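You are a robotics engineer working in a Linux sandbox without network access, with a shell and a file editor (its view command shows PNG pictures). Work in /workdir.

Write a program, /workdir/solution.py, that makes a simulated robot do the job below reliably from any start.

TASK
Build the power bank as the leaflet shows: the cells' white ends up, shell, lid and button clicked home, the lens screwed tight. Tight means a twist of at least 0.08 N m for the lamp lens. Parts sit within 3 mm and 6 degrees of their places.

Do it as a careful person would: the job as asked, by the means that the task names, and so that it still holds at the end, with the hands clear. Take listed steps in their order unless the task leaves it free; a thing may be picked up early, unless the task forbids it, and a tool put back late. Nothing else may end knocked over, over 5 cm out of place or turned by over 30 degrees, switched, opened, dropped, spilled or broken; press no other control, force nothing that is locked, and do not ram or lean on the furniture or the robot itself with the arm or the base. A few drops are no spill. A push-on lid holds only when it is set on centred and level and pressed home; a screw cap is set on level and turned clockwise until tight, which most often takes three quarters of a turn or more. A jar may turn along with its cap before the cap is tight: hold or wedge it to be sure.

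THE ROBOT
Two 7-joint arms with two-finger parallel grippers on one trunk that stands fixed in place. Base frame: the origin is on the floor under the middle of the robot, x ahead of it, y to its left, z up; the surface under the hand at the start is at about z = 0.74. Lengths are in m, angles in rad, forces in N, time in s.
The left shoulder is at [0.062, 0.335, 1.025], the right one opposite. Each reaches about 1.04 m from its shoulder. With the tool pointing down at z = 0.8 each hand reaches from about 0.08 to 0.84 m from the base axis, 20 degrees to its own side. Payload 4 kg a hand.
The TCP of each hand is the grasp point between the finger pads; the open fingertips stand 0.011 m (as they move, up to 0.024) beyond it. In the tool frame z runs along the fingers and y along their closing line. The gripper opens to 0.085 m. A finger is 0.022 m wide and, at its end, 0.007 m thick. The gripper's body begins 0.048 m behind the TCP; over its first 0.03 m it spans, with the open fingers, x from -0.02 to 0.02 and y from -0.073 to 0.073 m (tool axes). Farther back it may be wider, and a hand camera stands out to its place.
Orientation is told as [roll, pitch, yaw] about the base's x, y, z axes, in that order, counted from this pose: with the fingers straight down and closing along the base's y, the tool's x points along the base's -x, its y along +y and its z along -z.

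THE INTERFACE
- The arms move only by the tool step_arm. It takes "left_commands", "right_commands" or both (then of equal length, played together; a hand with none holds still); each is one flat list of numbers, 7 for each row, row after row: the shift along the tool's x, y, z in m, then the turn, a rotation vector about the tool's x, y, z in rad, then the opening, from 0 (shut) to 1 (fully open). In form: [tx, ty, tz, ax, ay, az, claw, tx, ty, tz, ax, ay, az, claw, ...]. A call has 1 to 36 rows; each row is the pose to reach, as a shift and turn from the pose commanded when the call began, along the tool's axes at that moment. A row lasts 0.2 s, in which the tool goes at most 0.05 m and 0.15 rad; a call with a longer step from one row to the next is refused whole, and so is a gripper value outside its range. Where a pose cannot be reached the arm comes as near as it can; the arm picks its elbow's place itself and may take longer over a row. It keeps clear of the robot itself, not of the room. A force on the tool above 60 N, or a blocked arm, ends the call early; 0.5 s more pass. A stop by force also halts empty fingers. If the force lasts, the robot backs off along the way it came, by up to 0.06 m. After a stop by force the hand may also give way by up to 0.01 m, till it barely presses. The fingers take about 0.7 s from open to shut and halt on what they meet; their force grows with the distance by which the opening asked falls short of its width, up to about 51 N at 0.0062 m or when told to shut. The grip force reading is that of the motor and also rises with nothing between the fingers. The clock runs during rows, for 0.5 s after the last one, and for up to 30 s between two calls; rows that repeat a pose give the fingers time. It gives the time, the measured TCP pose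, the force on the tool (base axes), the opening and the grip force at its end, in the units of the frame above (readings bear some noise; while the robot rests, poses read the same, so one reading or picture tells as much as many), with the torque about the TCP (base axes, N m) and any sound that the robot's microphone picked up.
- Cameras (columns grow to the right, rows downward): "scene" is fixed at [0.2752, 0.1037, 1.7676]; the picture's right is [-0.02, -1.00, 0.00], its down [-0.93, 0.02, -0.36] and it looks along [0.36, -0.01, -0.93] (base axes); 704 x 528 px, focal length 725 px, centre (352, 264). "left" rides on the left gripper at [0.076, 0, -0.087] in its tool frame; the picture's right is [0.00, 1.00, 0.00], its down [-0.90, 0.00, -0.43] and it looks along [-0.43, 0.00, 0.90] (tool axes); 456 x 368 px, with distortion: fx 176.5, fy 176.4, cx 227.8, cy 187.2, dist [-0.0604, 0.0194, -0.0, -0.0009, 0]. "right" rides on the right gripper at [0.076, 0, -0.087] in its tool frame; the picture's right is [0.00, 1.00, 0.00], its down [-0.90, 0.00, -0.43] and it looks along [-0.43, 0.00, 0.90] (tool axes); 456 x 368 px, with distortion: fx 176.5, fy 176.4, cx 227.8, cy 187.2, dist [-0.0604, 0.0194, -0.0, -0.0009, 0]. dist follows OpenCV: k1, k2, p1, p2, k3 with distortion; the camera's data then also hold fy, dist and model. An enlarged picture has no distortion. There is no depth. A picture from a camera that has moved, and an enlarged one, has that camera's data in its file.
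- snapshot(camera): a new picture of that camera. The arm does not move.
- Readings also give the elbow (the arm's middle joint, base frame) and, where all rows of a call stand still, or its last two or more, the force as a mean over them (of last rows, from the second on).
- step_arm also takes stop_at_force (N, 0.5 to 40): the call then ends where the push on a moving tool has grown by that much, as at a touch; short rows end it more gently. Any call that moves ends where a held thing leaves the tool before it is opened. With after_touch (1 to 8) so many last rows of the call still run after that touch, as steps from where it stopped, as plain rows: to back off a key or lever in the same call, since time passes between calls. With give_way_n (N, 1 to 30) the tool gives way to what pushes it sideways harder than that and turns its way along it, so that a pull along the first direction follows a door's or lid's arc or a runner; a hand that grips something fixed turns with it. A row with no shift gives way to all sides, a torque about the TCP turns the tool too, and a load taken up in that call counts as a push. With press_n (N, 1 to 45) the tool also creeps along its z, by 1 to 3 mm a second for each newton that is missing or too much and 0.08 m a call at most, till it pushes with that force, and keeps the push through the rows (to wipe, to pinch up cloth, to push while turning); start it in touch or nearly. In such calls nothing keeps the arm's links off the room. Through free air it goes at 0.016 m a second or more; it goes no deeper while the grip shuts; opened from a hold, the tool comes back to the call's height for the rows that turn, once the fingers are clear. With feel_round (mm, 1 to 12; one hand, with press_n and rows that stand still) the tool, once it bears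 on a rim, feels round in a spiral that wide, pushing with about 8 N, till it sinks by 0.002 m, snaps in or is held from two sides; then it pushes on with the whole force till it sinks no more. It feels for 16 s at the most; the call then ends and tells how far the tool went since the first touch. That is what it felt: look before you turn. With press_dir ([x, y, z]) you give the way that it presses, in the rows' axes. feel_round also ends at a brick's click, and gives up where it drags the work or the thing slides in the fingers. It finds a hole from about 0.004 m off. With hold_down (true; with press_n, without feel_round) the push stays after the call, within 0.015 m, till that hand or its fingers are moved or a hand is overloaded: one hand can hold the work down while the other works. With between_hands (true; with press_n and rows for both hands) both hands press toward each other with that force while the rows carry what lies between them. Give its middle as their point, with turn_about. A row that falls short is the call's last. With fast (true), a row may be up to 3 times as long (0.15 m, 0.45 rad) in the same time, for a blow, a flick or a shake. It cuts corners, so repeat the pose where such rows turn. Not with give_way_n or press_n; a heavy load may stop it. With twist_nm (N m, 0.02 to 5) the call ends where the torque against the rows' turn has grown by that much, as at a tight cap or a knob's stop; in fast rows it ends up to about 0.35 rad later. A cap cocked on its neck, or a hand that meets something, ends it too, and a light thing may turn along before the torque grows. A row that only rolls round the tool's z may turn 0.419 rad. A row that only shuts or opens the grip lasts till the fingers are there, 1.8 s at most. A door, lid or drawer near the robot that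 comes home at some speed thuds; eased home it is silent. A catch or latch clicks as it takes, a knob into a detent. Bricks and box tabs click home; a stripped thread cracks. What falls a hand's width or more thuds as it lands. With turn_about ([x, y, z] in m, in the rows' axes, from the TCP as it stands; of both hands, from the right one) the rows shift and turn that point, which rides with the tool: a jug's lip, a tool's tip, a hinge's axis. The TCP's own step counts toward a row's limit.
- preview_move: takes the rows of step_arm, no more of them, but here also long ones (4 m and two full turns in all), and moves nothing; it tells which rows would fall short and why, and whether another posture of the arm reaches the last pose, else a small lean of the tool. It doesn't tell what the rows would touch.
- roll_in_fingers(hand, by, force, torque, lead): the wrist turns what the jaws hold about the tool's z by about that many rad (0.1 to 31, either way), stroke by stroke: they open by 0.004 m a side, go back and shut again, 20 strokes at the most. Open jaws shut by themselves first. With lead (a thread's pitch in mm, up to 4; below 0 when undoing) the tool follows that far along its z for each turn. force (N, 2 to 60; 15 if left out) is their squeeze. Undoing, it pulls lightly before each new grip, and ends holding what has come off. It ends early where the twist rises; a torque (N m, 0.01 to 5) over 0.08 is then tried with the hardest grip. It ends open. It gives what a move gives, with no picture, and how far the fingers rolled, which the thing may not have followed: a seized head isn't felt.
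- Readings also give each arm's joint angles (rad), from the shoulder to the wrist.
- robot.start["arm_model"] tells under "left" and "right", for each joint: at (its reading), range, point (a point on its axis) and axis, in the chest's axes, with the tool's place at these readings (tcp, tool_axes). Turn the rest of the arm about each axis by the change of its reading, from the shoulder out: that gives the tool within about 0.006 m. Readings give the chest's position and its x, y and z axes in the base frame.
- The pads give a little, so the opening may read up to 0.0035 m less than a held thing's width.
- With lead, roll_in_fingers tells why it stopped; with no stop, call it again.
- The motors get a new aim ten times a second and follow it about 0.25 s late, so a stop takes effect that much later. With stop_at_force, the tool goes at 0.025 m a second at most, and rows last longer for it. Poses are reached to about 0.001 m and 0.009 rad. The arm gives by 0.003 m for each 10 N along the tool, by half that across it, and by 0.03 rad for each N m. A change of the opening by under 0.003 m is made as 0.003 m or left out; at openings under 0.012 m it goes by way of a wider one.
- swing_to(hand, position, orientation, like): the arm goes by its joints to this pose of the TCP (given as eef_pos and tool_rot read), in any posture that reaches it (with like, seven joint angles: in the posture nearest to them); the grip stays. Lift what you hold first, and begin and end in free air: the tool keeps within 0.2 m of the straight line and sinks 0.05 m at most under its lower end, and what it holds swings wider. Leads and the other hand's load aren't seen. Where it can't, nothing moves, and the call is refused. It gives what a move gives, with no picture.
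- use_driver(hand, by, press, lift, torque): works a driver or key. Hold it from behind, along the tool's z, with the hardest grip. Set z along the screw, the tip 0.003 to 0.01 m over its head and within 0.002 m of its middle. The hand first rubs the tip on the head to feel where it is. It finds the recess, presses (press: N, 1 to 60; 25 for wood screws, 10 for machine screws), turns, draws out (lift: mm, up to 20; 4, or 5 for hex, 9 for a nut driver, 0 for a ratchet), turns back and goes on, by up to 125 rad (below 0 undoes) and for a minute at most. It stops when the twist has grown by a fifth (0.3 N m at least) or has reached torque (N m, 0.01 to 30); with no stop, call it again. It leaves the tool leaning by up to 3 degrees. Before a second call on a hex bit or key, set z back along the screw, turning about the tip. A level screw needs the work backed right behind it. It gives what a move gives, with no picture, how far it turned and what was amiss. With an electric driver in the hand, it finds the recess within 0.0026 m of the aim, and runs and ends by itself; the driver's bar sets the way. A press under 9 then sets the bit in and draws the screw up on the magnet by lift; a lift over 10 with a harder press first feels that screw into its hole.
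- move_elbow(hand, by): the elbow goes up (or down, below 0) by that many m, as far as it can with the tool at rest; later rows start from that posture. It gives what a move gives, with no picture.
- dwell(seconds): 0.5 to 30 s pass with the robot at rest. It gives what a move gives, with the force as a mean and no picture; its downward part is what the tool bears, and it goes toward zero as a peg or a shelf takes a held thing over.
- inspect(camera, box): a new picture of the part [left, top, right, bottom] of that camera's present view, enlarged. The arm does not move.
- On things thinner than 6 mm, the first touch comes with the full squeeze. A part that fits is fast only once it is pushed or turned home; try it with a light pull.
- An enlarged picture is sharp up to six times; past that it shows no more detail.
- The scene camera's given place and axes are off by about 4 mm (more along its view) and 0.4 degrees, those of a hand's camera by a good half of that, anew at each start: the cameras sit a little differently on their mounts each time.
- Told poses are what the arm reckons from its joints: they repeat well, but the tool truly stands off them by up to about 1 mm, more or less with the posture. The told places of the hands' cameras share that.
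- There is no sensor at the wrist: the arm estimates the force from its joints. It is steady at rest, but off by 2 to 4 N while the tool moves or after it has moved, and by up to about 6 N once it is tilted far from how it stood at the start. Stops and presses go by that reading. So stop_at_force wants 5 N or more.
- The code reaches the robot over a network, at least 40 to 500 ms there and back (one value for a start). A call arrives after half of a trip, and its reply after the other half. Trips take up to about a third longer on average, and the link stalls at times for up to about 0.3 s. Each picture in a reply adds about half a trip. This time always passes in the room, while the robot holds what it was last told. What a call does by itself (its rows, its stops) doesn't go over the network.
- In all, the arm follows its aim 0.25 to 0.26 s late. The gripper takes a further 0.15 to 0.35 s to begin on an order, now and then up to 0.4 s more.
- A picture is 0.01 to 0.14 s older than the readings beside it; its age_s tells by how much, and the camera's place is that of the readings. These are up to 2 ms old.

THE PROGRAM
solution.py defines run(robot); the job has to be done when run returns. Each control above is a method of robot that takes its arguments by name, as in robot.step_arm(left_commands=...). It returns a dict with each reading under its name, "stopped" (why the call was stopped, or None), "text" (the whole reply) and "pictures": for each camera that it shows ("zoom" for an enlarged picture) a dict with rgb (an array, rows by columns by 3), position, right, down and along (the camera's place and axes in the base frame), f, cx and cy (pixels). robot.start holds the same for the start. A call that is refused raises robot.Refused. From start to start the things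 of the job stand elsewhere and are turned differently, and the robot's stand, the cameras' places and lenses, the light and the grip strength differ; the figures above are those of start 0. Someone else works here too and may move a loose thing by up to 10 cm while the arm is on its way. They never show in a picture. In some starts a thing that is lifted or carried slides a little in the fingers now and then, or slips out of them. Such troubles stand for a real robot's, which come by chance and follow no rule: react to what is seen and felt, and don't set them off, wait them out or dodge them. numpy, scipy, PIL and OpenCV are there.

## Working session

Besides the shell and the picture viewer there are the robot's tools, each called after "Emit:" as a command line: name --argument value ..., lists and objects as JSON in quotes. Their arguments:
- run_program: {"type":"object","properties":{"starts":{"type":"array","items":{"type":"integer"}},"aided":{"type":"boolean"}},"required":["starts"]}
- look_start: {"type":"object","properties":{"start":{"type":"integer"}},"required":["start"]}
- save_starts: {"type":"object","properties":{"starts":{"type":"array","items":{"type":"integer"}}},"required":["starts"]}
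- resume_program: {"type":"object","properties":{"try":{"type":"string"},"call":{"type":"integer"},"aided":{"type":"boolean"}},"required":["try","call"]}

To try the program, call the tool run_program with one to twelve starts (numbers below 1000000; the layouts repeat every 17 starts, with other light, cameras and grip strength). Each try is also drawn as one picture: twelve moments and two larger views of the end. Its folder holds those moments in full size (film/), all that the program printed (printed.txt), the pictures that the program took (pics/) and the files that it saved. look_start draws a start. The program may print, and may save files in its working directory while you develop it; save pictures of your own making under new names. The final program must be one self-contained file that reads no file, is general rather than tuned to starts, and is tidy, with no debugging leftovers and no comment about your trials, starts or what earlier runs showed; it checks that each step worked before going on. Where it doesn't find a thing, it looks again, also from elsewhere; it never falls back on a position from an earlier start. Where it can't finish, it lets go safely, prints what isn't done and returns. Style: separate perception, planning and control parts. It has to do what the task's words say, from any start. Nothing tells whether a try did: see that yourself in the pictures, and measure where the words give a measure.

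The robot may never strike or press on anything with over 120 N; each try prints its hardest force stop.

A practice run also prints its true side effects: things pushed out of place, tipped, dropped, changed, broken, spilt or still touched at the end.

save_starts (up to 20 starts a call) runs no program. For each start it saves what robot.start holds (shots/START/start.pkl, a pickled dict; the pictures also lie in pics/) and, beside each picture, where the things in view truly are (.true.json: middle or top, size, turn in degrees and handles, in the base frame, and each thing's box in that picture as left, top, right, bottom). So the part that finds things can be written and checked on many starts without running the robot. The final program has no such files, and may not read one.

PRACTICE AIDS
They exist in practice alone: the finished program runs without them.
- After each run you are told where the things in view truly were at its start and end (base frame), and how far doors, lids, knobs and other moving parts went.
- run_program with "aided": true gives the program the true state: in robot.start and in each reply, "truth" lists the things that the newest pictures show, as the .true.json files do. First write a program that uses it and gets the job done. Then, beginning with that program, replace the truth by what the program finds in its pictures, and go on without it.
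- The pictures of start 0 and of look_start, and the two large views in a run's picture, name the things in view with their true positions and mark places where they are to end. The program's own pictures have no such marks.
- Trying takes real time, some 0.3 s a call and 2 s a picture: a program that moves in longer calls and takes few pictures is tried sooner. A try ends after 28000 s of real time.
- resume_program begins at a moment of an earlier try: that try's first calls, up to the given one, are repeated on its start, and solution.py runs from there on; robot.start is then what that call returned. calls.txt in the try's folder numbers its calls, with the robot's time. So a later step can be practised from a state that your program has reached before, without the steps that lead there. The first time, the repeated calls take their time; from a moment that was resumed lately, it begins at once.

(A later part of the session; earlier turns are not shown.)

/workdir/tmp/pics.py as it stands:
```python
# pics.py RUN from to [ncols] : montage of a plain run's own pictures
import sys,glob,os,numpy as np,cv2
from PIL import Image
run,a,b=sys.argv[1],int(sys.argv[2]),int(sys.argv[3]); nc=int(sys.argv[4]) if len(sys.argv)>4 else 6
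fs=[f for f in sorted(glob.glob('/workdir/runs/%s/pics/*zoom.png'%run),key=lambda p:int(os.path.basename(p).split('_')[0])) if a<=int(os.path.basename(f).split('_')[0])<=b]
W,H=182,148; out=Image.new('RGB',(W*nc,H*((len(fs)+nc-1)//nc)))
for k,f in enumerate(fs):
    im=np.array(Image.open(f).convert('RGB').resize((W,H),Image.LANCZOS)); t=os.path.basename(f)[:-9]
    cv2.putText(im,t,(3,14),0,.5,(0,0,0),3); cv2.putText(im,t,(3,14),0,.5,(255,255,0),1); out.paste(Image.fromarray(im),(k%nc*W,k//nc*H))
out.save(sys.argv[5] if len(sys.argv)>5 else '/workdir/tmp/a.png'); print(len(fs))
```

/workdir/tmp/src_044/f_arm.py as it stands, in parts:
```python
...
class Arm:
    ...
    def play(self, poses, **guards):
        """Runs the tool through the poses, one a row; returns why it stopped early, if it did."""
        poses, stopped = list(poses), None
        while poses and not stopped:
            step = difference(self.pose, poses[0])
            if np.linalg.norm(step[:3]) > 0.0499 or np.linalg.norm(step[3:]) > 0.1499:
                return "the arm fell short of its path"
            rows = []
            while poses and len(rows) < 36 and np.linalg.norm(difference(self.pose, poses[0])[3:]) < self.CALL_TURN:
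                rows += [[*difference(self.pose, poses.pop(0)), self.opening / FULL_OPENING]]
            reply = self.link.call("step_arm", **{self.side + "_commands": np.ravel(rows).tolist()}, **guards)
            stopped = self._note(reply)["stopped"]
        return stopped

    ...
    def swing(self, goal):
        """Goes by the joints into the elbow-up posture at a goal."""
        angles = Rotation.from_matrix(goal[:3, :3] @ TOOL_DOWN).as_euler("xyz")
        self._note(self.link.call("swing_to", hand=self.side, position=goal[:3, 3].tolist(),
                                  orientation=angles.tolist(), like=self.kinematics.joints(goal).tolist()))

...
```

View /workdir/tmp/a.png

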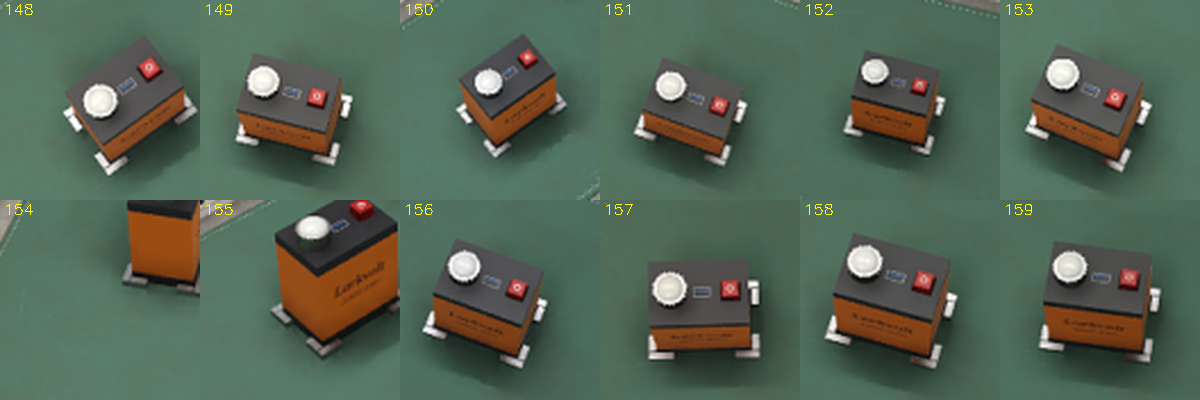

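Emit:
run_program --starts '[160,161,162,163,164,165,166,167,168,169,170,171]'

```text
start 160: the program ran to its end; ended at 891 s after 427 calls; force stops 0; side effects: none; picture: runs/045_start160/film.png
truly, at the start (base frame, m): lithium cell middle [0.558, 0.18, 0.778], turned -74.0 degrees; lithium cell middle [0.516, 0.259, 0.778], turned 58.0 degrees; lithium cell middle [0.561, 0.07, 0.778], turned 37.0 degrees; lithium cell middle [0.71, 0.027, 0.778], turned 155.0 degrees; lithium cell middle [0.681, 0.145, 0.778], turned -104.0 degrees; lithium cell middle [0.709, 0.219, 0.778], turned 55.0 degrees; contact cover middle [0.784, 0.125, 0.755], turned -94.0 degrees; charging board middle [0.735, -0.18, 0.759], turned -90.0 degrees; power bank shell middle [0.619, -0.126, 0.774], turned 109.0 degrees; power bank lid middle [0.514, -0.178, 0.756], turned 155.0 degrees; power button middle [0.47, -0.326, 0.747], turned 111.0 degrees; lamp lens middle [0.78, -0.316, 0.755], turned -166.0 degrees; cell holder middle [0.645, -0.02, 0.756], turned -90.0 degrees; green work mat middle [0.66, -0.02, 0.747], turned -90.0 degrees
truly, at the end (base frame, m): lithium cell middle [0.658, -0.043, 0.783], turned -30.0 degrees; lithium cell middle [0.634, -0.02, 0.783], turned 73.0 degrees; lithium cell middle [0.634, -0.043, 0.783], turned 37.0 degrees; lithium cell middle [0.634, 0.004, 0.783], turned 140.0 degrees; lithium cell middle [0.657, -0.02, 0.783], turned -120.0 degrees; lithium cell middle [0.657, 0.004, 0.783], turned -20.0 degrees; contact cover middle [0.646, -0.02, 0.818], turned -90.0 degrees; charging board middle [0.646, -0.02, 0.825], turned -90.0 degrees; power bank shell middle [0.646, -0.02, 0.795], turned 90.0 degrees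; power bank lid middle [0.646, -0.02, 0.838], turned -90.0 degrees; power button middle [0.646, -0.047, 0.844], turned 90.0 degrees; lamp lens middle [0.646, 0.003, 0.852], turned -111.0 degrees; white plug middle [0.427, 0.569, 0.751], turned -90.0 degrees; mini computer middle [0.542, 0.597, 0.774], turned -90.0 degrees; white plug middle [0.427, 0.661, 0.751], turned -90.0 degrees; white lead middle [0.334, 0.615, 0.749]

start 161: the program ran to its end; ended at 1072 s after 479 calls; force stops 0; side effects: none; picture: runs/045_start161/film.png
truly, at the start (base frame, m): lithium cell middle [0.589, 0.117, 0.778], turned -76.0 degrees; lithium cell middle [0.523, 0.359, 0.778], turned -168.0 degrees; lithium cell middle [0.555, 0.406, 0.778], turned 92.0 degrees; lithium cell middle [0.665, 0.199, 0.778], turned -54.0 degrees; lithium cell middle [0.741, 0.016, 0.778], turned 128.0 degrees; lithium cell middle [0.599, 0.334, 0.778], turned 47.0 degrees; contact cover middle [0.772, 0.179, 0.755], turned 117.0 degrees; charging board middle [0.735, -0.08, 0.759], turned -90.0 degrees; power bank shell middle [0.631, -0.023, 0.774], turned -28.0 degrees; power bank lid middle [0.722, -0.239, 0.756], turned -66.0 degrees; power button middle [0.454, -0.135, 0.747], turned 164.0 degrees; lamp lens middle [0.797, -0.221, 0.755], turned -41.0 degrees; cell holder middle [0.645, 0.08, 0.756], turned -90.0 degrees; green work mat middle [0.66, 0.08, 0.747], turned -90.0 degrees
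truly, at the end (base frame, m): lithium cell middle [0.657, 0.104, 0.783], turned -149.0 degrees; lithium cell middle [0.634, 0.079, 0.783], turned -167.0 degrees; lithium cell middle [0.657, 0.056, 0.783], turned -13.0 degrees; lithium cell middle [0.657, 0.079, 0.783], turned -67.0 degrees; lithium cell middle [0.634, 0.104, 0.783], turned 3.0 degrees; contact cover middle [0.646, 0.08, 0.818], turned 90.0 degrees; charging board middle [0.646, 0.079, 0.825], turned -90.0 degrees; power bank shell middle [0.646, 0.08, 0.795], turned -90.0 degrees; power bank lid middle [0.646, 0.08, 0.838], turned -90.0 degrees; power button middle [0.646, 0.053, 0.844], turned -89.0 degrees; lamp lens middle [0.645, 0.103, 0.852], turned 23.0 degrees; white plug middle [0.427, 0.669, 0.751], turned -90.0 degrees; mini computer middle [0.542, 0.697, 0.774], turned -90.0 degrees; white lead middle [0.334, 0.715, 0.749]; white plug middle [0.427, 0.761, 0.751], turned -90.0 degrees

start 162: the program ran to its end; ended at 896 s after 419 calls; force stops 0; side effects: none; picture: runs/045_start162/film.png
truly, at the start (base frame, m): lithium cell middle [0.483, 0.202, 0.778], turned -15.0 degrees; lithium cell middle [0.524, 0.38, 0.778], turned 31.0 degrees; lithium cell middle [0.526, 0.131, 0.778], turned -171.0 degrees; lithium cell middle [0.627, 0.23, 0.778], turned 70.0 degrees; lithium cell middle [0.582, 0.218, 0.778], turned -170.0 degrees; lithium cell middle [0.706, 0.345, 0.778], turned 105.0 degrees; contact cover middle [0.677, 0.114, 0.755], turned 86.0 degrees; charging board middle [0.685, -0.08, 0.759], turned -90.0 degrees; power bank shell middle [0.598, -0.061, 0.774], turned 36.0 degrees; power bank lid middle [0.655, -0.229, 0.756], turned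 46.0 degrees; power button middle [0.38, -0.132, 0.747], turned 79.0 degrees; lamp lens middle [0.499, -0.099, 0.755], turned 135.0 degrees; cell holder middle [0.595, 0.08, 0.756], turned -90.0 degrees; green work mat middle [0.61, 0.08, 0.747], turned -90.0 degrees
truly, at the end (base frame, m): lithium cell middle [0.607, 0.055, 0.783], turned -90.0 degrees; lithium cell middle [0.584, 0.056, 0.783], turned 76.0 degrees; lithium cell middle [0.584, 0.104, 0.783], turned 174.0 degrees; lithium cell middle [0.584, 0.079, 0.783], turned 85.0 degrees; lithium cell middle [0.607, 0.08, 0.783], turned 176.0 degrees; lithium cell middle [0.607, 0.104, 0.783], turned 15.0 degrees; contact cover middle [0.596, 0.079, 0.818], turned -91.0 degrees; charging board middle [0.596, 0.079, 0.825], turned -91.0 degrees; power bank shell middle [0.595, 0.08, 0.795], turned -90.0 degrees; power bank lid middle [0.595, 0.08, 0.838], turned -90.0 degrees; power button middle [0.595, 0.053, 0.844], turned 90.0 degrees; lamp lens middle [0.596, 0.103, 0.852], turned 152.0 degrees; mini computer middle [0.492, 0.697, 0.774], turned -90.0 degrees; white plug middle [0.377, 0.669, 0.751], turned -90.0 degrees; white plug middle [0.377, 0.761, 0.751], turned -90.0 degrees; white lead middle [0.284, 0.715, 0.749]
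board: stopped in row 14 (right hand): the held thing left the tool; the commanded pose is now the measured one
lid: stopped in row 6 (right hand): the held thing left the tool; the commanded pose is now the measured one

start 163: the program ran to its end; ended at 940 s after 432 calls; force stops 0; side effects: none; picture: runs/045_start163/film.png
truly, at the start (base frame, m): lithium cell middle [0.523, 0.015, 0.778], turned -88.0 degrees; lithium cell middle [0.5, 0.085, 0.778], turned -101.0 degrees; lithium cell middle [0.451, 0.196, 0.772], turned 30.0 degrees; lithium cell middle [0.704, -0.054, 0.778], turned 8.0 degrees; lithium cell middle [0.636, 0.098, 0.778], turned 3.0 degrees; lithium cell middle [0.562, 0.392, 0.749], turned -180.0 degrees; contact cover middle [0.694, 0.126, 0.755], turned 93.0 degrees; charging board middle [0.685, -0.13, 0.759], turned -90.0 degrees; power bank shell middle [0.598, -0.139, 0.774], turned -15.0 degrees; power bank lid middle [0.525, -0.057, 0.756], turned 179.0 degrees; power button middle [0.515, -0.267, 0.753], turned -95.0 degrees; lamp lens middle [0.5, -0.145, 0.755], turned -67.0 degrees; cell holder middle [0.595, 0.03, 0.756], turned -90.0 degrees; green work mat middle [0.61, 0.03, 0.747], turned -90.0 degrees
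truly, at the end (base frame, m): lithium cell middle [0.607, 0.007, 0.783], turned -150.0 degrees; lithium cell middle [0.584, 0.031, 0.783], turned -72.0 degrees; lithium cell middle [0.607, 0.031, 0.783], turned 17.0 degrees; lithium cell middle [0.607, 0.054, 0.783], turned -57.0 degrees; lithium cell middle [0.584, 0.055, 0.783], turned 42.0 degrees; contact cover middle [0.596, 0.031, 0.818], turned 90.0 degrees; charging board middle [0.596, 0.031, 0.825], turned -90.0 degrees; power bank shell middle [0.595, 0.031, 0.795], turned 90.0 degrees; power bank lid middle [0.595, 0.031, 0.838], turned -90.0 degrees; power button middle [0.595, 0.004, 0.844], turned -90.0 degrees; lamp lens middle [0.595, 0.054, 0.852], turned -49.0 degrees; mini computer middle [0.492, 0.647, 0.774], turned -90.0 degrees; white plug middle [0.377, 0.619, 0.751], turned -90.0 degrees; white lead middle [0.283, 0.665, 0.749]
shell: stopped in row 5 (right hand): the held thing left the tool; the commanded pose is now the measured one

start 164: the program ran to its end; ended at 1620 s after 704 calls; force stops 0; side effects: none; picture: runs/045_start164/film.png
truly, at the start (base frame, m): lithium cell middle [0.472, -0.074, 0.749], turned -90.0 degrees; lithium cell middle [0.581, 0.109, 0.778], turned -83.0 degrees; lithium cell middle [0.553, 0.354, 0.778], turned 31.0 degrees; lithium cell middle [0.633, 0.147, 0.778], turned -73.0 degrees; lithium cell middle [0.748, 0.154, 0.778], turned -2.0 degrees; lithium cell middle [0.617, 0.302, 0.778], turned 170.0 degrees; contact cover middle [0.743, 0.29, 0.755], turned -68.0 degrees; charging board middle [0.735, -0.08, 0.759], turned -90.0 degrees; power bank shell middle [0.731, 0.034, 0.774], turned 85.0 degrees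; power bank lid middle [0.788, -0.252, 0.755], turned 165.0 degrees; power button middle [0.494, -0.25, 0.747], turned 100.0 degrees; lamp lens middle [0.799, -0.18, 0.755], turned 145.0 degrees; cell holder middle [0.645, 0.08, 0.756], turned -90.0 degrees; green work mat middle [0.66, 0.08, 0.747], turned -90.0 degrees
truly, at the end (base frame, m): lithium cell middle [0.634, 0.104, 0.783], turned 48.0 degrees; lithium cell middle [0.634, 0.08, 0.783], turned -53.0 degrees; lithium cell middle [0.634, 0.056, 0.783], turned 76.0 degrees; lithium cell middle [0.657, 0.081, 0.783], turned -88.0 degrees; lithium cell middle [0.657, 0.057, 0.783], turned -94.0 degrees; lithium cell middle [0.657, 0.104, 0.783], turned 79.0 degrees; contact cover middle [0.645, 0.08, 0.818], turned -90.0 degrees; charging board middle [0.646, 0.081, 0.825], turned -90.0 degrees; power bank shell middle [0.645, 0.08, 0.795], turned -90.0 degrees; power bank lid middle [0.645, 0.08, 0.838], turned -90.0 degrees; power button middle [0.645, 0.053, 0.844], turned -90.0 degrees; lamp lens middle [0.645, 0.103, 0.852], turned -150.0 degrees; white plug middle [0.427, 0.669, 0.751], turned -90.0 degrees; mini computer middle [0.542, 0.697, 0.774], turned -90.0 degrees; white lead middle [0.333, 0.715, 0.749]
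cover: stopped in row 10 (left hand): the held thing left the tool; the commanded pose is now the measured one
board: stopped in row 11 (left hand): the held thing left the tool; the commanded pose is now the measured one

start 165: the program ran to its end; ended at 1260 s after 584 calls; force stops 0; side effects: none; picture: runs/045_start165/film.png
truly, at the start (base frame, m): lithium cell middle [0.541, -0.002, 0.778], turned -18.0 degrees; lithium cell middle [0.541, 0.282, 0.778], turned -13.0 degrees; lithium cell middle [0.554, 0.063, 0.778], turned 146.0 degrees; lithium cell middle [0.747, 0.134, 0.778], turned -54.0 degrees; lithium cell middle [0.8, -0.013, 0.778], turned -123.0 degrees; lithium cell middle [0.624, 0.351, 0.778], turned 83.0 degrees; contact cover middle [0.706, 0.265, 0.755], turned -65.0 degrees; charging board middle [0.735, -0.08, 0.759], turned -90.0 degrees; power bank shell middle [0.616, -0.044, 0.774], turned 36.0 degrees; power bank lid middle [0.764, -0.251, 0.756], turned -84.0 degrees; power button middle [0.483, -0.128, 0.747], turned 59.0 degrees; lamp lens middle [0.498, -0.07, 0.752], turned -42.0 degrees; cell holder middle [0.645, 0.08, 0.756], turned -90.0 degrees; green work mat middle [0.66, 0.08, 0.747], turned -90.0 degrees
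truly, at the end (base frame, m): lithium cell middle [0.635, 0.079, 0.783], turned 10.0 degrees; lithium cell middle [0.635, 0.103, 0.783], turned -56.0 degrees; lithium cell middle [0.658, 0.08, 0.783], turned 143.0 degrees; lithium cell middle [0.658, 0.056, 0.783], turned -100.0 degrees; lithium cell middle [0.658, 0.103, 0.783], turned -7.0 degrees; contact cover middle [0.646, 0.079, 0.818], turned -90.0 degrees; charging board middle [0.646, 0.079, 0.825], turned -90.0 degrees; power bank shell middle [0.646, 0.079, 0.795], turned -90.0 degrees; power bank lid middle [0.764, -0.251, 0.756], turned -84.0 degrees; power button middle [0.483, -0.128, 0.747], turned 59.0 degrees; lamp lens middle [0.498, -0.07, 0.752], turned -42.0 degrees; white plug middle [0.427, 0.669, 0.751], turned -90.0 degrees; mini computer middle [0.542, 0.697, 0.774], turned -90.0 degrees
cell: stopped in row 5 (left hand): the held thing left the tool; the commanded pose is now the measured one
lid: there is no way to take it
lid: there is no way to take it
lid: there is no way to take it
lid: there is no way to take it
lid: there is no way to take it
lid: there is no way to take it
lid: there is no way to take it
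lid: there is no way to take it
lid: there is no way to take it
lid: there is no way to take it
Stopped: the lid could not be built in. Not done: lid, lens, button.

start 166: the program ran to its end; ended at 880 s after 404 calls; force stops 0; side effects: none; picture: runs/045_start166/film.png
truly, at the start (base frame, m): lithium cell middle [0.491, 0.112, 0.778], turned -79.0 degrees; lithium cell middle [0.487, 0.338, 0.778], turned -4.0 degrees; lithium cell middle [0.499, 0.282, 0.778], turned -32.0 degrees; lithium cell middle [0.739, -0.026, 0.778], turned -148.0 degrees; lithium cell middle [0.68, 0.131, 0.778], turned 11.0 degrees; lithium cell middle [0.646, 0.361, 0.778], turned -17.0 degrees; contact cover middle [0.629, 0.228, 0.755], turned 167.0 degrees; charging board middle [0.685, -0.08, 0.759], turned -90.0 degrees; power bank shell middle [0.565, -0.085, 0.783], turned -94.0 degrees; power bank lid middle [0.704, -0.23, 0.756], turned -98.0 degrees; power button middle [0.433, -0.196, 0.747], turned 24.0 degrees; lamp lens middle [0.582, -0.239, 0.755], turned 85.0 degrees; cell holder middle [0.595, 0.08, 0.756], turned -90.0 degrees; green work mat middle [0.61, 0.08, 0.747], turned -90.0 degrees; power bank leaflet middle [0.883, 0.133, 0.873], turned -91.0 degrees
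truly, at the end (base frame, m): lithium cell middle [0.584, 0.081, 0.783], turned -50.0 degrees; lithium cell middle [0.584, 0.104, 0.783], turned -48.0 degrees; lithium cell middle [0.607, 0.057, 0.783], turned -108.0 degrees; lithium cell middle [0.584, 0.056, 0.783], turned -131.0 degrees; lithium cell middle [0.607, 0.08, 0.783], turned -4.0 degrees; lithium cell middle [0.607, 0.104, 0.783], turned -106.0 degrees; contact cover middle [0.596, 0.08, 0.818], turned 90.0 degrees; charging board middle [0.596, 0.08, 0.825], turned -90.0 degrees; power bank shell middle [0.595, 0.081, 0.795], turned -90.0 degrees; power bank lid middle [0.595, 0.081, 0.838], turned -90.0 degrees; power button middle [0.595, 0.054, 0.844], turned -1.0 degrees; lamp lens middle [0.596, 0.104, 0.852], turned 101.0 degrees; mini computer middle [0.492, 0.697, 0.774], turned -90.0 degrees; white plug middle [0.377, 0.669, 0.751], turned -90.0 degrees
shell: stopped in row 9 (left hand): the held thing left the tool; the commanded pose is now the measured one

start 167: the program ran to its end; ended at 1130 s after 517 calls; force stops 0; side effects: none; picture: runs/045_start167/film.png
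truly, at the start (base frame, m): lithium cell middle [0.552, -0.006, 0.778], turned -75.0 degrees; lithium cell middle [0.527, 0.423, 0.778], turned 75.0 degrees; lithium cell middle [0.592, 0.279, 0.778], turned 23.0 degrees; lithium cell middle [0.769, 0.194, 0.778], turned -159.0 degrees; lithium cell middle [0.71, 0.212, 0.778], turned 3.0 degrees; lithium cell middle [0.683, 0.447, 0.778], turned 127.0 degrees; contact cover middle [0.702, 0.301, 0.755], turned 154.0 degrees; charging board middle [0.735, -0.03, 0.759], turned -90.0 degrees; power bank shell middle [0.645, 0.009, 0.774], turned 40.0 degrees; power bank lid middle [0.653, -0.203, 0.756], turned -170.0 degrees; power button middle [0.511, -0.176, 0.753], turned 51.0 degrees; lamp lens middle [0.781, -0.152, 0.755], turned 78.0 degrees; cell holder middle [0.645, 0.13, 0.756], turned -90.0 degrees; green work mat middle [0.66, 0.13, 0.747], turned -90.0 degrees
truly, at the end (base frame, m): lithium cell middle [0.635, 0.13, 0.783], turned -45.0 degrees; lithium cell middle [0.658, 0.106, 0.783], turned -33.0 degrees; lithium cell middle [0.657, 0.129, 0.783], turned 8.0 degrees; lithium cell middle [0.634, 0.106, 0.783], turned -70.0 degrees; lithium cell middle [0.658, 0.154, 0.783], turned -77.0 degrees; lithium cell middle [0.635, 0.154, 0.783], turned 67.0 degrees; contact cover middle [0.646, 0.13, 0.818], turned 90.0 degrees; charging board middle [0.646, 0.129, 0.825], turned -90.0 degrees; power bank shell middle [0.646, 0.13, 0.795], turned -90.0 degrees; power bank lid middle [0.646, 0.13, 0.838], turned -90.0 degrees; power button middle [0.646, 0.103, 0.844], turned 90.0 degrees; lamp lens middle [0.646, 0.153, 0.852], turned 141.0 degrees; white plug middle [0.427, 0.719, 0.751],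 turned -90.0 degrees; mini computer middle [0.542, 0.747, 0.774], turned -90.0 degrees; white lead middle [0.334, 0.765, 0.749]
shell: stopped in row 7 (left hand): the held thing left the tool; the commanded pose is now the measured one
lid: stopped in row 13 (left hand): the held thing left the tool; the commanded pose is now the measured one

start 168: the program ran to its end; ended at 796 s after 338 calls; force stops 0; side effects: none; picture: runs/045_start168/film.png
truly, at the start (base frame, m): lithium cell middle [0.537, 0.335, 0.778], turned 72.0 degrees; lithium cell middle [0.49, 0.164, 0.778], turned -136.0 degrees; lithium cell middle [0.491, 0.093, 0.778], turned 50.0 degrees; lithium cell middle [0.686, -0.029, 0.778], turned -48.0 degrees; lithium cell middle [0.638, 0.101, 0.778], turned -133.0 degrees; lithium cell middle [0.738, 0.278, 0.778], turned 12.0 degrees; contact cover middle [0.677, 0.245, 0.755], turned 76.0 degrees; charging board middle [0.685, -0.13, 0.759], turned -90.0 degrees; power bank shell middle [0.576, -0.147, 0.774], turned -140.0 degrees; power bank lid middle [0.697, -0.309, 0.755], turned 154.0 degrees; power button middle [0.469, -0.193, 0.753], turned -161.0 degrees; lamp lens middle [0.584, -0.266, 0.755], turned -24.0 degrees; cell holder middle [0.595, 0.03, 0.756], turned -90.0 degrees; green work mat middle [0.61, 0.03, 0.747], turned -90.0 degrees; power bank leaflet middle [0.89, -0.02, 0.873], turned -90.0 degrees; white plug middle [0.377, 0.619, 0.751], turned -90.0 degrees
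truly, at the end (base frame, m): lithium cell middle [0.607, 0.054, 0.783], turned -17.0 degrees; lithium cell middle [0.607, 0.03, 0.783], turned -151.0 degrees; lithium cell middle [0.584, 0.006, 0.783], turned 50.0 degrees; lithium cell middle [0.607, 0.007, 0.783], turned 15.0 degrees; lithium cell middle [0.584, 0.055, 0.783], turned -164.0 degrees; lithium cell middle [0.585, 0.03, 0.783], turned 12.0 degrees; contact cover middle [0.596, 0.031, 0.818], turned -89.0 degrees; charging board middle [0.596, 0.03, 0.825], turned -89.0 degrees; power bank shell middle [0.596, 0.031, 0.795], turned 90.0 degrees; power bank lid middle [0.596, 0.031, 0.838], turned -90.0 degrees; power button middle [0.596, 0.004, 0.844], turned 180.0 degrees; lamp lens middle [0.595, 0.054, 0.852], turned -8.0 degrees; mini computer middle [0.492, 0.647, 0.774], turned -90.0 degrees; white plug middle [0.377, 0.619, 0.751], turned -90.0 degrees; white plug middle [0.377, 0.711, 0.751], turned -90.0 degrees; white lead middle [0.284, 0.665, 0.749]

start 169: the program ran to its end; ended at 801 s after 352 calls; force stops 0; side effects: none; picture: runs/045_start169/film.png
truly, at the start (base frame, m): lithium cell middle [0.532, 0.084, 0.778], turned -149.0 degrees; lithium cell middle [0.515, 0.357, 0.778], turned -28.0 degrees; lithium cell middle [0.503, 0.302, 0.778], turned -84.0 degrees; lithium cell middle [0.676, 0.027, 0.778], turned -48.0 degrees; lithium cell middle [0.717, 0.076, 0.778], turned 125.0 degrees; lithium cell middle [0.715, 0.264, 0.778], turned -146.0 degrees; contact cover middle [0.654, 0.246, 0.755], turned -109.0 degrees; charging board middle [0.685, -0.13, 0.759], turned -90.0 degrees; power bank shell middle [0.582, -0.126, 0.774],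 turned -67.0 degrees; power bank lid middle [0.693, -0.278, 0.756], turned 42.0 degrees; power button middle [0.475, -0.257, 0.753], turned 164.0 degrees; lamp lens middle [0.502, -0.098, 0.755], turned 29.0 degrees; cell holder middle [0.595, 0.03, 0.756], turned -90.0 degrees; green work mat middle [0.61, 0.03, 0.747], turned -90.0 degrees; power bank leaflet middle [0.871, 0.046, 0.873], turned -90.0 degrees
truly, at the end (base frame, m): lithium cell middle [0.608, 0.054, 0.783], turned 151.0 degrees; lithium cell middle [0.607, 0.006, 0.783], turned -120.0 degrees; lithium cell middle [0.585, 0.054, 0.783], turned -128.0 degrees; lithium cell middle [0.584, 0.006, 0.783], turned 170.0 degrees; lithium cell middle [0.584, 0.03, 0.783], turned -134.0 degrees; contact cover middle [0.596, 0.03, 0.818], turned 90.0 degrees; charging board middle [0.596, 0.03, 0.825], turned -90.0 degrees; power bank shell middle [0.596, 0.03, 0.795], turned -90.0 degrees; power bank lid middle [0.596, 0.03, 0.838], turned -90.0 degrees; power button middle [0.595, 0.003, 0.844], turned 180.0 degrees; lamp lens middle [0.596, 0.053, 0.852], turned 45.0 degrees; mini computer middle [0.492, 0.647, 0.774], turned -90.0 degrees

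start 170: the program ran to its end; ended at 938 s after 414 calls; force stops 0; side effects: none; picture: runs/045_start170/film.png
truly, at the start (base frame, m): lithium cell middle [0.587, 0.458, 0.778], turned -87.0 degrees; lithium cell middle [0.518, -0.009, 0.778], turned -137.0 degrees; lithium cell middle [0.522, 0.434, 0.778], turned 77.0 degrees; lithium cell middle [0.616, 0.251, 0.778], turned -112.0 degrees; lithium cell middle [0.742, 0.118, 0.778], turned -96.0 degrees; lithium cell middle [0.694, 0.437, 0.778], turned 158.0 degrees; contact cover middle [0.74, 0.315, 0.755], turned -104.0 degrees; charging board middle [0.735, -0.03, 0.759], turned -90.0 degrees; power bank shell middle [0.615, -0.035, 0.783], turned -94.0 degrees; power bank lid middle [0.758, -0.204, 0.756], turned 164.0 degrees; power button middle [0.523, -0.179, 0.753], turned -148.0 degrees; lamp lens middle [0.644, -0.192, 0.755], turned -164.0 degrees; cell holder middle [0.645, 0.13, 0.756], turned -90.0 degrees; green work mat middle [0.66, 0.13, 0.747], turned -90.0 degrees
truly, at the end (base frame, m): lithium cell middle [0.657, 0.154, 0.783], turned 168.0 degrees; lithium cell middle [0.634, 0.13, 0.783], turned -105.0 degrees; lithium cell middle [0.657, 0.106, 0.783], turned -26.0 degrees; lithium cell middle [0.657, 0.13, 0.783], turned -112.0 degrees; lithium cell middle [0.634, 0.154, 0.783], turned 99.0 degrees; contact cover middle [0.646, 0.13, 0.818], turned 90.0 degrees; charging board middle [0.646, 0.13, 0.825], turned -90.0 degrees; power bank shell middle [0.646, 0.13, 0.795], turned -90.0 degrees; power bank lid middle [0.646, 0.13, 0.838], turned -90.0 degrees; power button middle [0.646, 0.103, 0.844], turned -90.0 degrees; lamp lens middle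 [0.646, 0.153, 0.852], turned -178.0 degrees; white plug middle [0.427, 0.719, 0.751], turned -90.0 degrees; mini computer middle [0.542, 0.747, 0.774], turned -90.0 degrees; white lead middle [0.333, 0.765, 0.749]; white plug middle [0.427, 0.811, 0.751], turned -90.0 degrees

start 171: the program ran to its end; ended at 924 s after 451 calls; force stops 0; side effects: none; picture: runs/045_start171/film.png
truly, at the start (base frame, m): lithium cell middle [0.606, 0.177, 0.778], turned 77.0 degrees; lithium cell middle [0.587, 0.121, 0.778], turned 165.0 degrees; lithium cell middle [0.5, 0.356, 0.772], turned 136.0 degrees; lithium cell middle [0.731, 0.006, 0.778], turned -134.0 degrees; lithium cell middle [0.747, 0.095, 0.778], turned 179.0 degrees; lithium cell middle [0.695, 0.339, 0.778], turned 107.0 degrees; contact cover middle [0.769, 0.199, 0.755], turned 44.0 degrees; charging board middle [0.735, -0.08, 0.759], turned -90.0 degrees; power bank shell middle [0.615, -0.085, 0.783], turned -94.0 degrees; power bank lid middle [0.744, -0.215, 0.756], turned 168.0 degrees; power button middle [0.532, -0.259, 0.747], turned 67.0 degrees; lamp lens middle [0.553, 0.064, 0.755], turned -152.0 degrees; cell holder middle [0.645, 0.08, 0.756], turned -90.0 degrees; green work mat middle [0.66, 0.08, 0.747], turned -90.0 degrees
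truly, at the end (base frame, m): lithium cell middle [0.657, 0.056, 0.783], turned 1.0 degrees; lithium cell middle [0.634, 0.079, 0.783], turned -180.0 degrees; lithium cell middle [0.657, 0.08, 0.783], turned 113.0 degrees; lithium cell middle [0.657, 0.103, 0.783], turned 106.0 degrees; lithium cell middle [0.634, 0.103, 0.783], turned 65.0 degrees; contact cover middle [0.646, 0.08, 0.818], turned -90.0 degrees; charging board middle [0.646, 0.08, 0.825], turned -90.0 degrees; power bank shell middle [0.646, 0.08, 0.795], turned -90.0 degrees; power bank lid middle [0.646, 0.08, 0.838], turned -90.0 degrees; power button middle [0.646, 0.053, 0.844], turned -180.0 degrees; lamp lens middle [0.646, 0.103, 0.852], turned -150.0 degrees; white plug middle [0.427, 0.669, 0.751], turned -90.0 degrees; mini computer middle [0.542, 0.697, 0.774], turned -90.0 degrees
```

```bash
cd /workdir; cat src/e_planner.py
```

```text
def cloud(boxes, spacing):
    return np.float32(np.concatenate([surface_points(low, high, spacing=spacing) for low, high in boxes]))


PALM_CLOUD = np.r_[cloud(PALM_BOXES[:4], 20 * MM), cloud(PALM_BOXES[4:], 30 * MM)]


def finger_cloud(opening):
    boxes = finger_boxes(opening)
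    return np.r_[cloud(boxes[:6], 9 * MM), cloud(boxes[6:], 16 * MM)]


class Terrain:
    """The height of what stands on the bench, on a millimetre grid."""

    CORNER, SHAPE, OFF_LIMITS = np.array([-0.1, -0.9]), (1300, 1800), 2.0

    def __init__(self, bench, parts):
        self.heights, self._widened = np.full(self.SHAPE, self.OFF_LIMITS, np.float32), {}
        self._draw(apply(bench.mat, box_corners([*WORK_AREA[0], 0], [*WORK_AREA[1], 0])), TABLE)
        self._draw(apply(bench.mat, box_corners(MAT.low - 2 * MM, MAT.high + 2 * MM)), MAT_TOP)
        pose, ((low, high),) = bench.leaflet
        for up in np.arange(0, high[2], 5 * MM):
            strip = apply(pose, box_corners([low[0], 0, up], [high[0], 0, high[2] + 0.2]))
            self._draw(strip, strip[:, 2].min() + 5 * MM)
        lumps = [apply(part.pose, surface_points(low, high, part.kind.round, 1.0))
                 for part in parts for low, high in part.kind.boxes]
        lumps += [apply(bench.mat, box_corners(low, high)) for low, high in NEXT_WORKPLACE]
        for lump in sorted(lumps, key=lambda points: points[:, 2].max()):
            self._draw(lump, lump[:, 2].max())

    def _draw(self, points, height):
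        cells = np.round((points[:, :2] - self.CORNER) / MM).astype(np.int32)
        cv2.fillConvexPoly(self.heights, cv2.convexHull(np.ascontiguousarray(cells[:, ::-1])), float(height))

    def under(self, points, margin):
        """The greatest height within a margin round each point."""
        size = 2 * round(margin / MM) + 1
        if size not in self._widened:
            shape = cv2.MORPH_ELLIPSE if size < 16 else cv2.MORPH_RECT
            self._widened[size] = cv2.dilate(self.heights, cv2.getStructuringElement(shape, (size, size)))
        rows, columns = (np.int32((points[..., k] - np.float32(self.CORNER[k])) * 1000 + 0.5) for k in (0, 1))
        return self._widened[size][rows.clip(0, self.SHAPE[0] - 1), columns.clip(0, self.SHAPE[1] - 1)]

    def clearance(self, poses, points, margin):
        """For each pose, how far the points that ride on it stay above the terrain."""
        poses = np.float32(poses)
        world = np.float32(points) @ poses[:, :3, :3].transpose(0, 2, 1) + poses[:, None, :3, 3]
        return (world[..., 2] - self.under(world, margin)).min(1)


@dataclass
class Leg:
    """One carry, which ends by "seating", "standing" or "tipping" the part.

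    Spin turns the part into the look-alike pose that the grip is meant for; goal is where that pose is taken.
    """
    part: Part
    side: str
    grip: Grip
    spin: np.ndarray
    goal: np.ndarray
    ending: str
    cost: float

    @property
    def tool(self):
        return self.part.pose @ self.spin @ self.grip.tool


class Planner:
    """Chooses arms, grips, places to set things down and to look from, and the ways there."""

    SIDES, YAWS = ("left", "right"), np.arange(0, 360, 22.5) * DEG
    HOVER, HEADROOM, HAND_ROOM, ELBOW_ROOM = 55 * MM, 20 * MM, 0.15, 0.14
    MOST_TILT, REGRIP_COST = 63 * DEG, 2.0

    def __init__(self, bench, kinematics):
        self.bench, self.kinematics = bench, kinematics
        right = np.array([0.46, -0.42, 1.03])
        self.parks = {"left": tool_down([0.45, 0.48, 1.03], 90 * DEG),
                      "right": tool_down(right + max(0.2 - bench.from_wall(right), 0) * Y, -90 * DEG)}

    def strain(self, side, poses):
        """The cost of poses for an arm: infinite out of reach, and near the trunk, the wall or the parked hand."""
        poses = np.reshape(poses, (-1, 4, 4))
        other = self.parks["right" if side == "left" else "left"][:2, 3]
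        hand = poses[:, :2, 3] - np.array([0, 0.5, 1])[:, None, None] * self.kinematics[side].hand * poses[:, :2, 2]
        free = ((np.linalg.norm(hand - other, axis=-1) > 0.21) & (hand[..., 0] > 0.24)).all(0)
        free &= self.bench.from_wall(self.kinematics[side].swung_elbows(poses)) > self.ELBOW_ROOM
        return np.where(free, self.kinematics[side].strain(poses), np.inf)

    def crowding(self, terrain, tools, grip):
        """A cost for the hand coming to tool poses along its fingers: infinite where it would touch something."""
        fingers = np.r_[finger_cloud(grip.opening), cloud(finger_boxes(grip.width)[:4], 20 * MM)]
        costs = np.zeros(len(tools))
        for back in np.linspace(0, self.HOVER, 3):
            open_ = np.flatnonzero(np.isfinite(costs) & ((back == 0) | (tools[:, 2, 2] > -0.999)))
            poses = tools[open_] @ make_pose(-back * Z)
            for points, least, roomy in ((fingers, 2 * MM, 7 * MM), (PALM_CLOUD, 7 * MM, 20 * MM)):
                spare = 0.6 * MM if points is fingers else 4 * MM
                costs[open_] += np.where(terrain.clearance(poses, points, least) < spare, np.inf, 0)
                costs[open_] += 0.4 * (back == 0) * (terrain.clearance(poses, points, roomy) < spare)
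        return costs

    def hold_costs(self, kind, poses, terrain, askew, lift=0.06, allowed=None, choice=None):
        """The costs of holding a part, by pose, arm, grip and spin. Askew is how far the jaws may be off level."""
        choice = choice or GRIPS[kind]
        costs = np.full((len(poses), 2, len(choice), kind.symmetry), np.inf)
        spun = np.reshape(poses, (-1, 1, 4, 4)) @ kind.spins
        for index, grip in enumerate(choice):
            tools = spun @ grip.tool
            usable = (tools[..., 2, 2] < -np.cos(self.MOST_TILT)) & (np.abs(tools[..., 2, 1]) < np.sin(askew))
            which, spin = np.nonzero(usable if allowed is None else usable & allowed(grip, tools))
            if len(which) == 0:
                continue
            tools = tools[which, spin]
            stops = np.array([tools, tools @ make_pose(-self.HOVER * Z), make_pose(lift * Z) @ tools])
            strain = np.array([self.strain(side, stops).reshape(3, -1).max(0) for side in self.SIDES])
            reached = np.isfinite(strain).any(0)
            strain[:, reached] += self.crowding(terrain, tools[reached], grip)
            costs[which, :, index, spin] = (strain + grip.cost + 1 + tools[:, 2, 2] + np.abs(tools[:, 2, 1])).T
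        return costs

    def seat_costs(self, seat, goal):
        def allowed(grip, tools):
            local = inverse(goal) @ tools
            fits = grip.final & (np.linalg.norm(local[..., :2, 3] - np.array(seat.aside) * MM, axis=-1) < MM)
            return fits if seat.across is None else fits & (np.abs(local[..., :3, 1] @ seat.across) > 0.999)
        terrain = Terrain(self.bench, [part for part in self.bench.loose if part.kind is not seat.kind])
        lift = self.bench.top_of_build() - goal[2, 3] + 0.02
        return self.hold_costs(seat.kind, [goal], terrain, 5 * DEG, lift, allowed)[0]

    def free_spots(self, terrain, radius):
        """Points on the mat, or on the table before it, that are flat and have room round them."""
        spots = apply(self.bench.mat, grid(np.arange(-270, 271, 60), (-215, -100, -50, 0, 50), [0]) * MM)
        spots[:, 2] = self.bench.floor(spots)
        off_edge = np.abs(self.bench.within_mat(spots)) > radius
        return spots[off_edge & (terrain.under(spots, radius + 0.02) <= MAT_TOP + MM)]

    def set_downs(self, part, terrain):
        """Poses in which a part can be left to rest, and a cost for each."""
        kind = part.kind
        spots = self.free_spots(terrain, np.linalg.norm((kind.high - kind.low)[:2]) / 2)
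        rests = [kind.resting(top, yaw, np.zeros(3)) for top in kind.tops[:2] if top[2] >= 0 for yaw in self.YAWS
                 if top is not Z or yaw < 2 * np.pi / kind.symmetry - DEG]
        poses = np.array([shifted(rest, spot) for spot in spots for rest in rests]).reshape(-1, 4, 4)
        free = terrain.clearance(poses, cloud([(kind.low, kind.high)], 15 * MM), 6 * MM) > -MM
        places = poses[:, :3, 3]
        costs = 0.5 * np.linalg.norm(places - part.middle, axis=1) + 0.5 * (self.bench.within_mat(places) < 0)
        return poses[free], costs[free]

    def next_leg(self, parts, seat):
        """The best next carry toward filling a seat with one of the parts, if there is any."""
        goal = seat.on(self.bench.built_in(seat.base).pose)
        for legs in self.options(parts, seat, goal):
            if any(legs):
                return min(filter(None, legs), key=lambda leg: leg.cost + np.linalg.norm(leg.part.middle - goal[:3, 3]))
        return None

    def options(self, parts, seat, goal):
        """Lists of carries, from the most to the least wanted."""
        bench, crowded = self.bench, np.array([goal[:3, 3]] + [part.middle for part in parts])
        others = [part for part in bench.loose if part.kind is not seat.kind and not part.doubtful]
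        yield [self.staging_leg(other, away_from=crowded[:1]) for other in others if self.hemmed_in_later(other)]
        yield [self.direct_leg(part, seat, goal) for part in parts if part.told_apart]
        yield [self.staging_leg(part, seat, goal) for part in parts]
        yield [self.rescue_leg(part) for part in parts if not self.can_take(part, bench.built + bench.fixtures)]
        gaps = {other: np.linalg.norm(crowded - other.middle, axis=1).min()
                for other in bench.loose if not other.doubtful}
        for other in sorted(set(gaps) - set(parts), key=gaps.get):
            if gaps[other] < self.HAND_ROOM:
                yield [self.staging_leg(other, away_from=crowded)]
        yield [self.rescue_leg(part) for part in parts]

    def is_clear(self, leg, pose):
        """Whether the hand can still get at a carry's part in this pose, with what is now known of the bench."""
        terrain = Terrain(self.bench, self.bench.things(leg.part))
        return np.isfinite(self.crowding(terrain, (pose @ leg.grip.tool)[None], leg.grip)[0])

    def hemmed_in_later(self, part):
        """Whether a part lies so close to the build that the hand will not get at it once that has grown."""
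        finished = Part(FINISHED, self.bench.built[0].pose)
        return np.linalg.norm(part.middle - finished.middle) < self.HAND_ROOM and not self.can_take(part, [finished])

    def can_take(self, part, things):
        return np.isfinite(self.take_costs(part, things)).any()

    def take_costs(self, part, things, askew=25 * DEG, choice=None):
        return self.hold_costs(part.kind, [part.pose], Terrain(self.bench, things), askew, choice=choice)[0]

    def direct_leg(self, part, seat, goal):
        """The best way to carry a part straight to its seat, if there is one."""
        start = self.take_costs(part, self.bench.things(part))
        return self._best_leg(part, start, self.seat_costs(seat, goal)[None], [goal], "seating")

    def staging_leg(self, part, seat=None, goal=None, away_from=None):
        """The first of several carries that bring a part to its seat, or else one that takes it away from points."""
        start = self.take_costs(part, self.bench.things(part))
        terrain = Terrain(self.bench, [*self.bench.things(part), Part(FINISHED, self.bench.built[0].pose)])
        poses, onward = self.set_downs(part, terrain)
        if np.isinf(start).all() or len(poses) == 0:
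            return None
        holds = self.hold_costs(part.kind, poses, terrain, 2 * DEG)
        if seat is None:
            gaps = np.linalg.norm(poses[:, None, :2, 3] - away_from[:, :2], axis=-1).min(1)
            onward += np.where(gaps > self.HAND_ROOM + 0.02, 0, np.inf)
        else:
            each, to_go = holds.min(-1), self.seat_costs(seat, goal).min(-1)
            for _ in range(3):
                from_spot = onward + self.REGRIP_COST + (each + to_go).min((1, 2))
                to_go = np.minimum(to_go, (each + from_spot[:, None, None]).min(0))
            onward = from_spot
        return self._best_leg(part, start, holds + onward[:, None, None, None], poses, "standing")

    def rescue_leg(self, part):
        """A carry by any grip that brings a part into the open. A flat part is turned as far upright as may be."""
        kind, choice = part.kind, odd_grips(part.kind)
        start = self.take_costs(part, self.bench.things(part), 50 * DEG, choice)
        terrain = Terrain(self.bench, [*self.bench.things(part), Part(FINISHED, self.bench.built[0].pose)])
        spots = self.free_spots(terrain, kind.radius)
        cramped = sum(terrain.under(spots, room) > MAT_TOP + 0.03 for room in (0.08, 0.11, 0.14))
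        places = np.reshape([make_pose(spot, turn(yaw * Z)) for spot in spots for yaw in self.YAWS], (-1, 4, 4))
        place_costs = np.repeat(cramped + (spots[:, 2] < MAT_TOP), len(self.YAWS))
        options = []
        for arm, index in np.argwhere(np.isfinite(start.min(-1))):
            spin, grip = kind.spins[start[arm, index].argmin()], choice[index]
            righted = [self.righted(kind, grip, most * DEG) for most in (58, 47, 36)]
            for rotation in righted if kind.flat else [(part.pose @ spin)[:3, :3]]:
                cost = start[arm, index].min() + 4 * kind.flat * angle_between(rotation[:, 2], Z)
                options.append((cost, arm, grip, spin, rotation))
        for cost, arm, grip, spin, rotation in sorted(options, key=lambda option: option[0])[:60]:
            poses = places @ self.grounded(kind, grip, rotation)
            ends = self.hold_costs(kind, poses, terrain, 60 * DEG, choice=[grip])[:, arm, 0, 0]
            ends += np.linalg.norm(poses[:, :3, 3] - part.middle, axis=1) + place_costs
            if np.isfinite(ends).any():
                return Leg(part, self.SIDES[arm], grip, spin, poses[ends.argmin()], "tipping", cost)
        return None

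    @staticmethod
    def righted(kind, grip, most_tilt):
        """The most upright attitude of a part in a hand of limited tilt; on edge if it would not fall upright."""
        back = -grip.tool[:3, 2]
        way = turn_vector(turn_onto(back, Z))
        tilt = max(np.linalg.norm(way) - most_tilt, 0)
        tilt = 90 * DEG if kind.tips_back < tilt < 90 * DEG else tilt
        return turn_onto(turn(way * (1 - tilt / (np.linalg.norm(way) + 1e-9))) @ back, Z)

    @staticmethod
    def grounded(kind, grip, rotation):
        """The pose over the origin in which a held part of this attitude, or else the hand, comes to the floor."""
        held = make_pose(rotation=rotation)
        fingers = apply(held @ grip.tool, np.r_[finger_cloud(grip.width), finger_cloud(grip.opening)])
        lowest = min(apply(held, kind.skin)[:, 2].min(), fingers[:, 2].min() - 1.5 * MM)
        return shifted(held, -apply(held, kind.middle) * [1, 1, 0] - lowest * Z)

    def _best_leg(self, part, start, ends, poses, ending):
        totals = start.min(-1) + ends.min(-1)
        which, arm, grip = np.unravel_index(totals.argmin(), totals.shape)
        if np.isinf(totals.min()):
            return None
        spin, end_spin = part.kind.spins[[start[arm, grip].argmin(), ends[which, arm, grip].argmin()]]
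        return Leg(part, self.SIDES[arm], GRIPS[part.kind][grip], spin, poses[which] @ end_spin, ending, totals.min())

    def viewpoint(self, point, height, bearing, slant, active):
        """An arm, by choice the active one, and an upright tool pose that see a point from about a bearing.

        What is out of reach for that is seen at a greater slant.
        """
        yaws = np.arange(0, 2 * np.pi, 15 * DEG)
        terrain, hand = Terrain(self.bench, self.bench.things()), np.r_[PALM_CLOUD, finger_cloud(FULL_OPENING)]
        for slope in np.tan(np.arange(slant, 46 * DEG, 15 * DEG)):
            tools = np.array([tool_down(point + height * (Z - slope * turn(yaw * Z) @ X), yaw) for yaw in yaws])
            tools = tools @ make_pose(-CAMERA_MOUNT[:3, 3])
            costs = np.array([self.strain(side, tools) + 0.3 * (side != active) for side in self.SIDES])
            clear = terrain.clearance(tools, hand, 15 * MM) > 20 * MM
            costs += np.where(clear, np.abs(wrap(yaws + np.pi - bearing)), np.inf)
            if np.isfinite(costs).any():
                arm, best = np.unravel_index(costs.argmin(), costs.shape)
                return self.SIDES[arm], tools[best]
        return None

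    def look_past_load(self, side, over, opening, load):
        """A pose beside one over the build, from which the camera sees the build past the part in the fingers."""
        poses = np.array([over @ make_pose([-aside, 0, -0.025]) for aside in (0.065, 0.045, 0.025)])
        poses[:, 2, 3] = np.maximum(poses[:, 2, 3], self.safe_height(poses, opening, load))
        return poses[np.isfinite(self.strain(side, poses)).argmax()]

    def safe_height(self, poses, opening, load):
        """The height at which hand and load clear the bench in all these poses, wherever a loose part may be put."""
        terrain = Terrain(self.bench, self.bench.things())
        tallest = max([MAT_TOP, *(part.skin[:, 2].max() for part in self.bench.loose)])
        terrain.heights[(terrain.heights < tallest) | (terrain.heights == Terrain.OFF_LIMITS)] = tallest
        points = np.concatenate([PALM_CLOUD, finger_cloud(opening), *([load.skin] if load else [])])
        return self.HEADROOM + (poses[:, 2, 3] - terrain.clearance(poses, points, 20 * MM)).max()

    def route(self, side, start, joints, goal, opening, load):
        """The stops, each with its roll, on a way up and across to over a goal, above all that may be in the way."""
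        kinematics = self.kinematics[side]
        stops = [(start, 0.0), *kinematics.way(start, joints, goal)]
        poses = [pose for (last, _), (stop, roll) in zip(stops, stops[1:])
                 for pose in between(last, stop, np.linspace(0, 1, 40), roll)]
        height = self.safe_height(np.array([*poses, *map(kinematics.drawn_in, poses)]), opening, load)
        return [(shifted(stop, max(height - stop[2, 3], 0) * Z), roll) for stop, roll in stops]
```

```bash
cd /workdir && awk '{print $1":"$4}' runs/045_start165/calls.txt | sed -n '300,420p' | sed 's/step_arm/s/;s/inspect/I/;s/swing_to/W/' | tr '\n' ' '; python3 tmp/pics.py 045_start165 340 430 8
```

```text
300:W 301:s 302:s 303:I 304:I 305:s 306:s 307:s 308:s 309:s 310:s 311:I 312:I 313:s 314:s 315:s 316:s 317:s 318:s 319:W 320:s 321:s 322:I 323:s 324:s 325:I 326:I 327:s 328:s 329:s 330:s 331:s 332:s 333:I 334:I 335:s 336:s 337:s 338:s 339:s 340:s 341:s 342:I 343:I 344:I 345:s 346:s 347:s 348:s 349:s 350:s 351:I 352:s 353:s 354:I 355:s 356:s 357:s 358:s 359:s 360:s 361:s 362:s 363:s 364:s 365:s 366:s 367:I 368:I 369:s 370:s 371:I 372:s 373:W 374:s 375:s 376:I 377:I 378:I 379:I 380:s 381:s 382:I 383:s 384:s 385:s 386:W 387:s 388:s 389:I 390:I 391:s 392:s 393:I 394:s 395:W 396:s 397:s 398:I 399:I 400:I 401:I 402:s 403:s 404:I 405:s 406:s 407:s 408:W 409:s 410:s 411:I 412:I 413:s 414:s 415:I 416:s 417:W 418:s 419:s 420:I 22
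```

View /workdir/tmp/a.png

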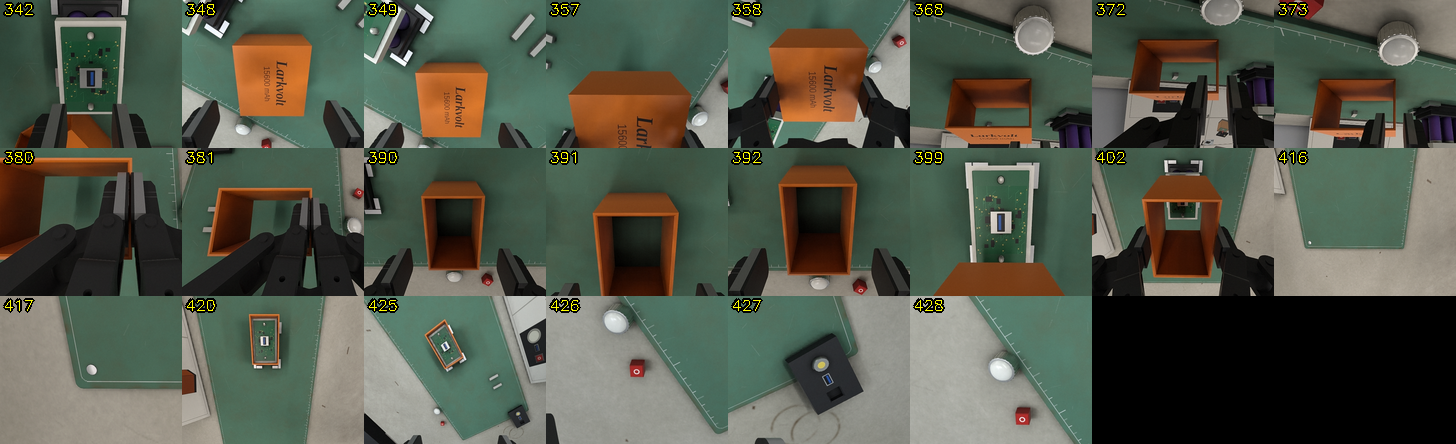

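Emit:
save_starts --starts '[165,148]'

```text
shots/165: start.pkl, pics/000_scene.true.json, pics/000_right.true.json, pics/000_left.true.json
shots/148: start.pkl, pics/000_scene.true.json, pics/000_right.true.json, pics/000_left.true.json
```

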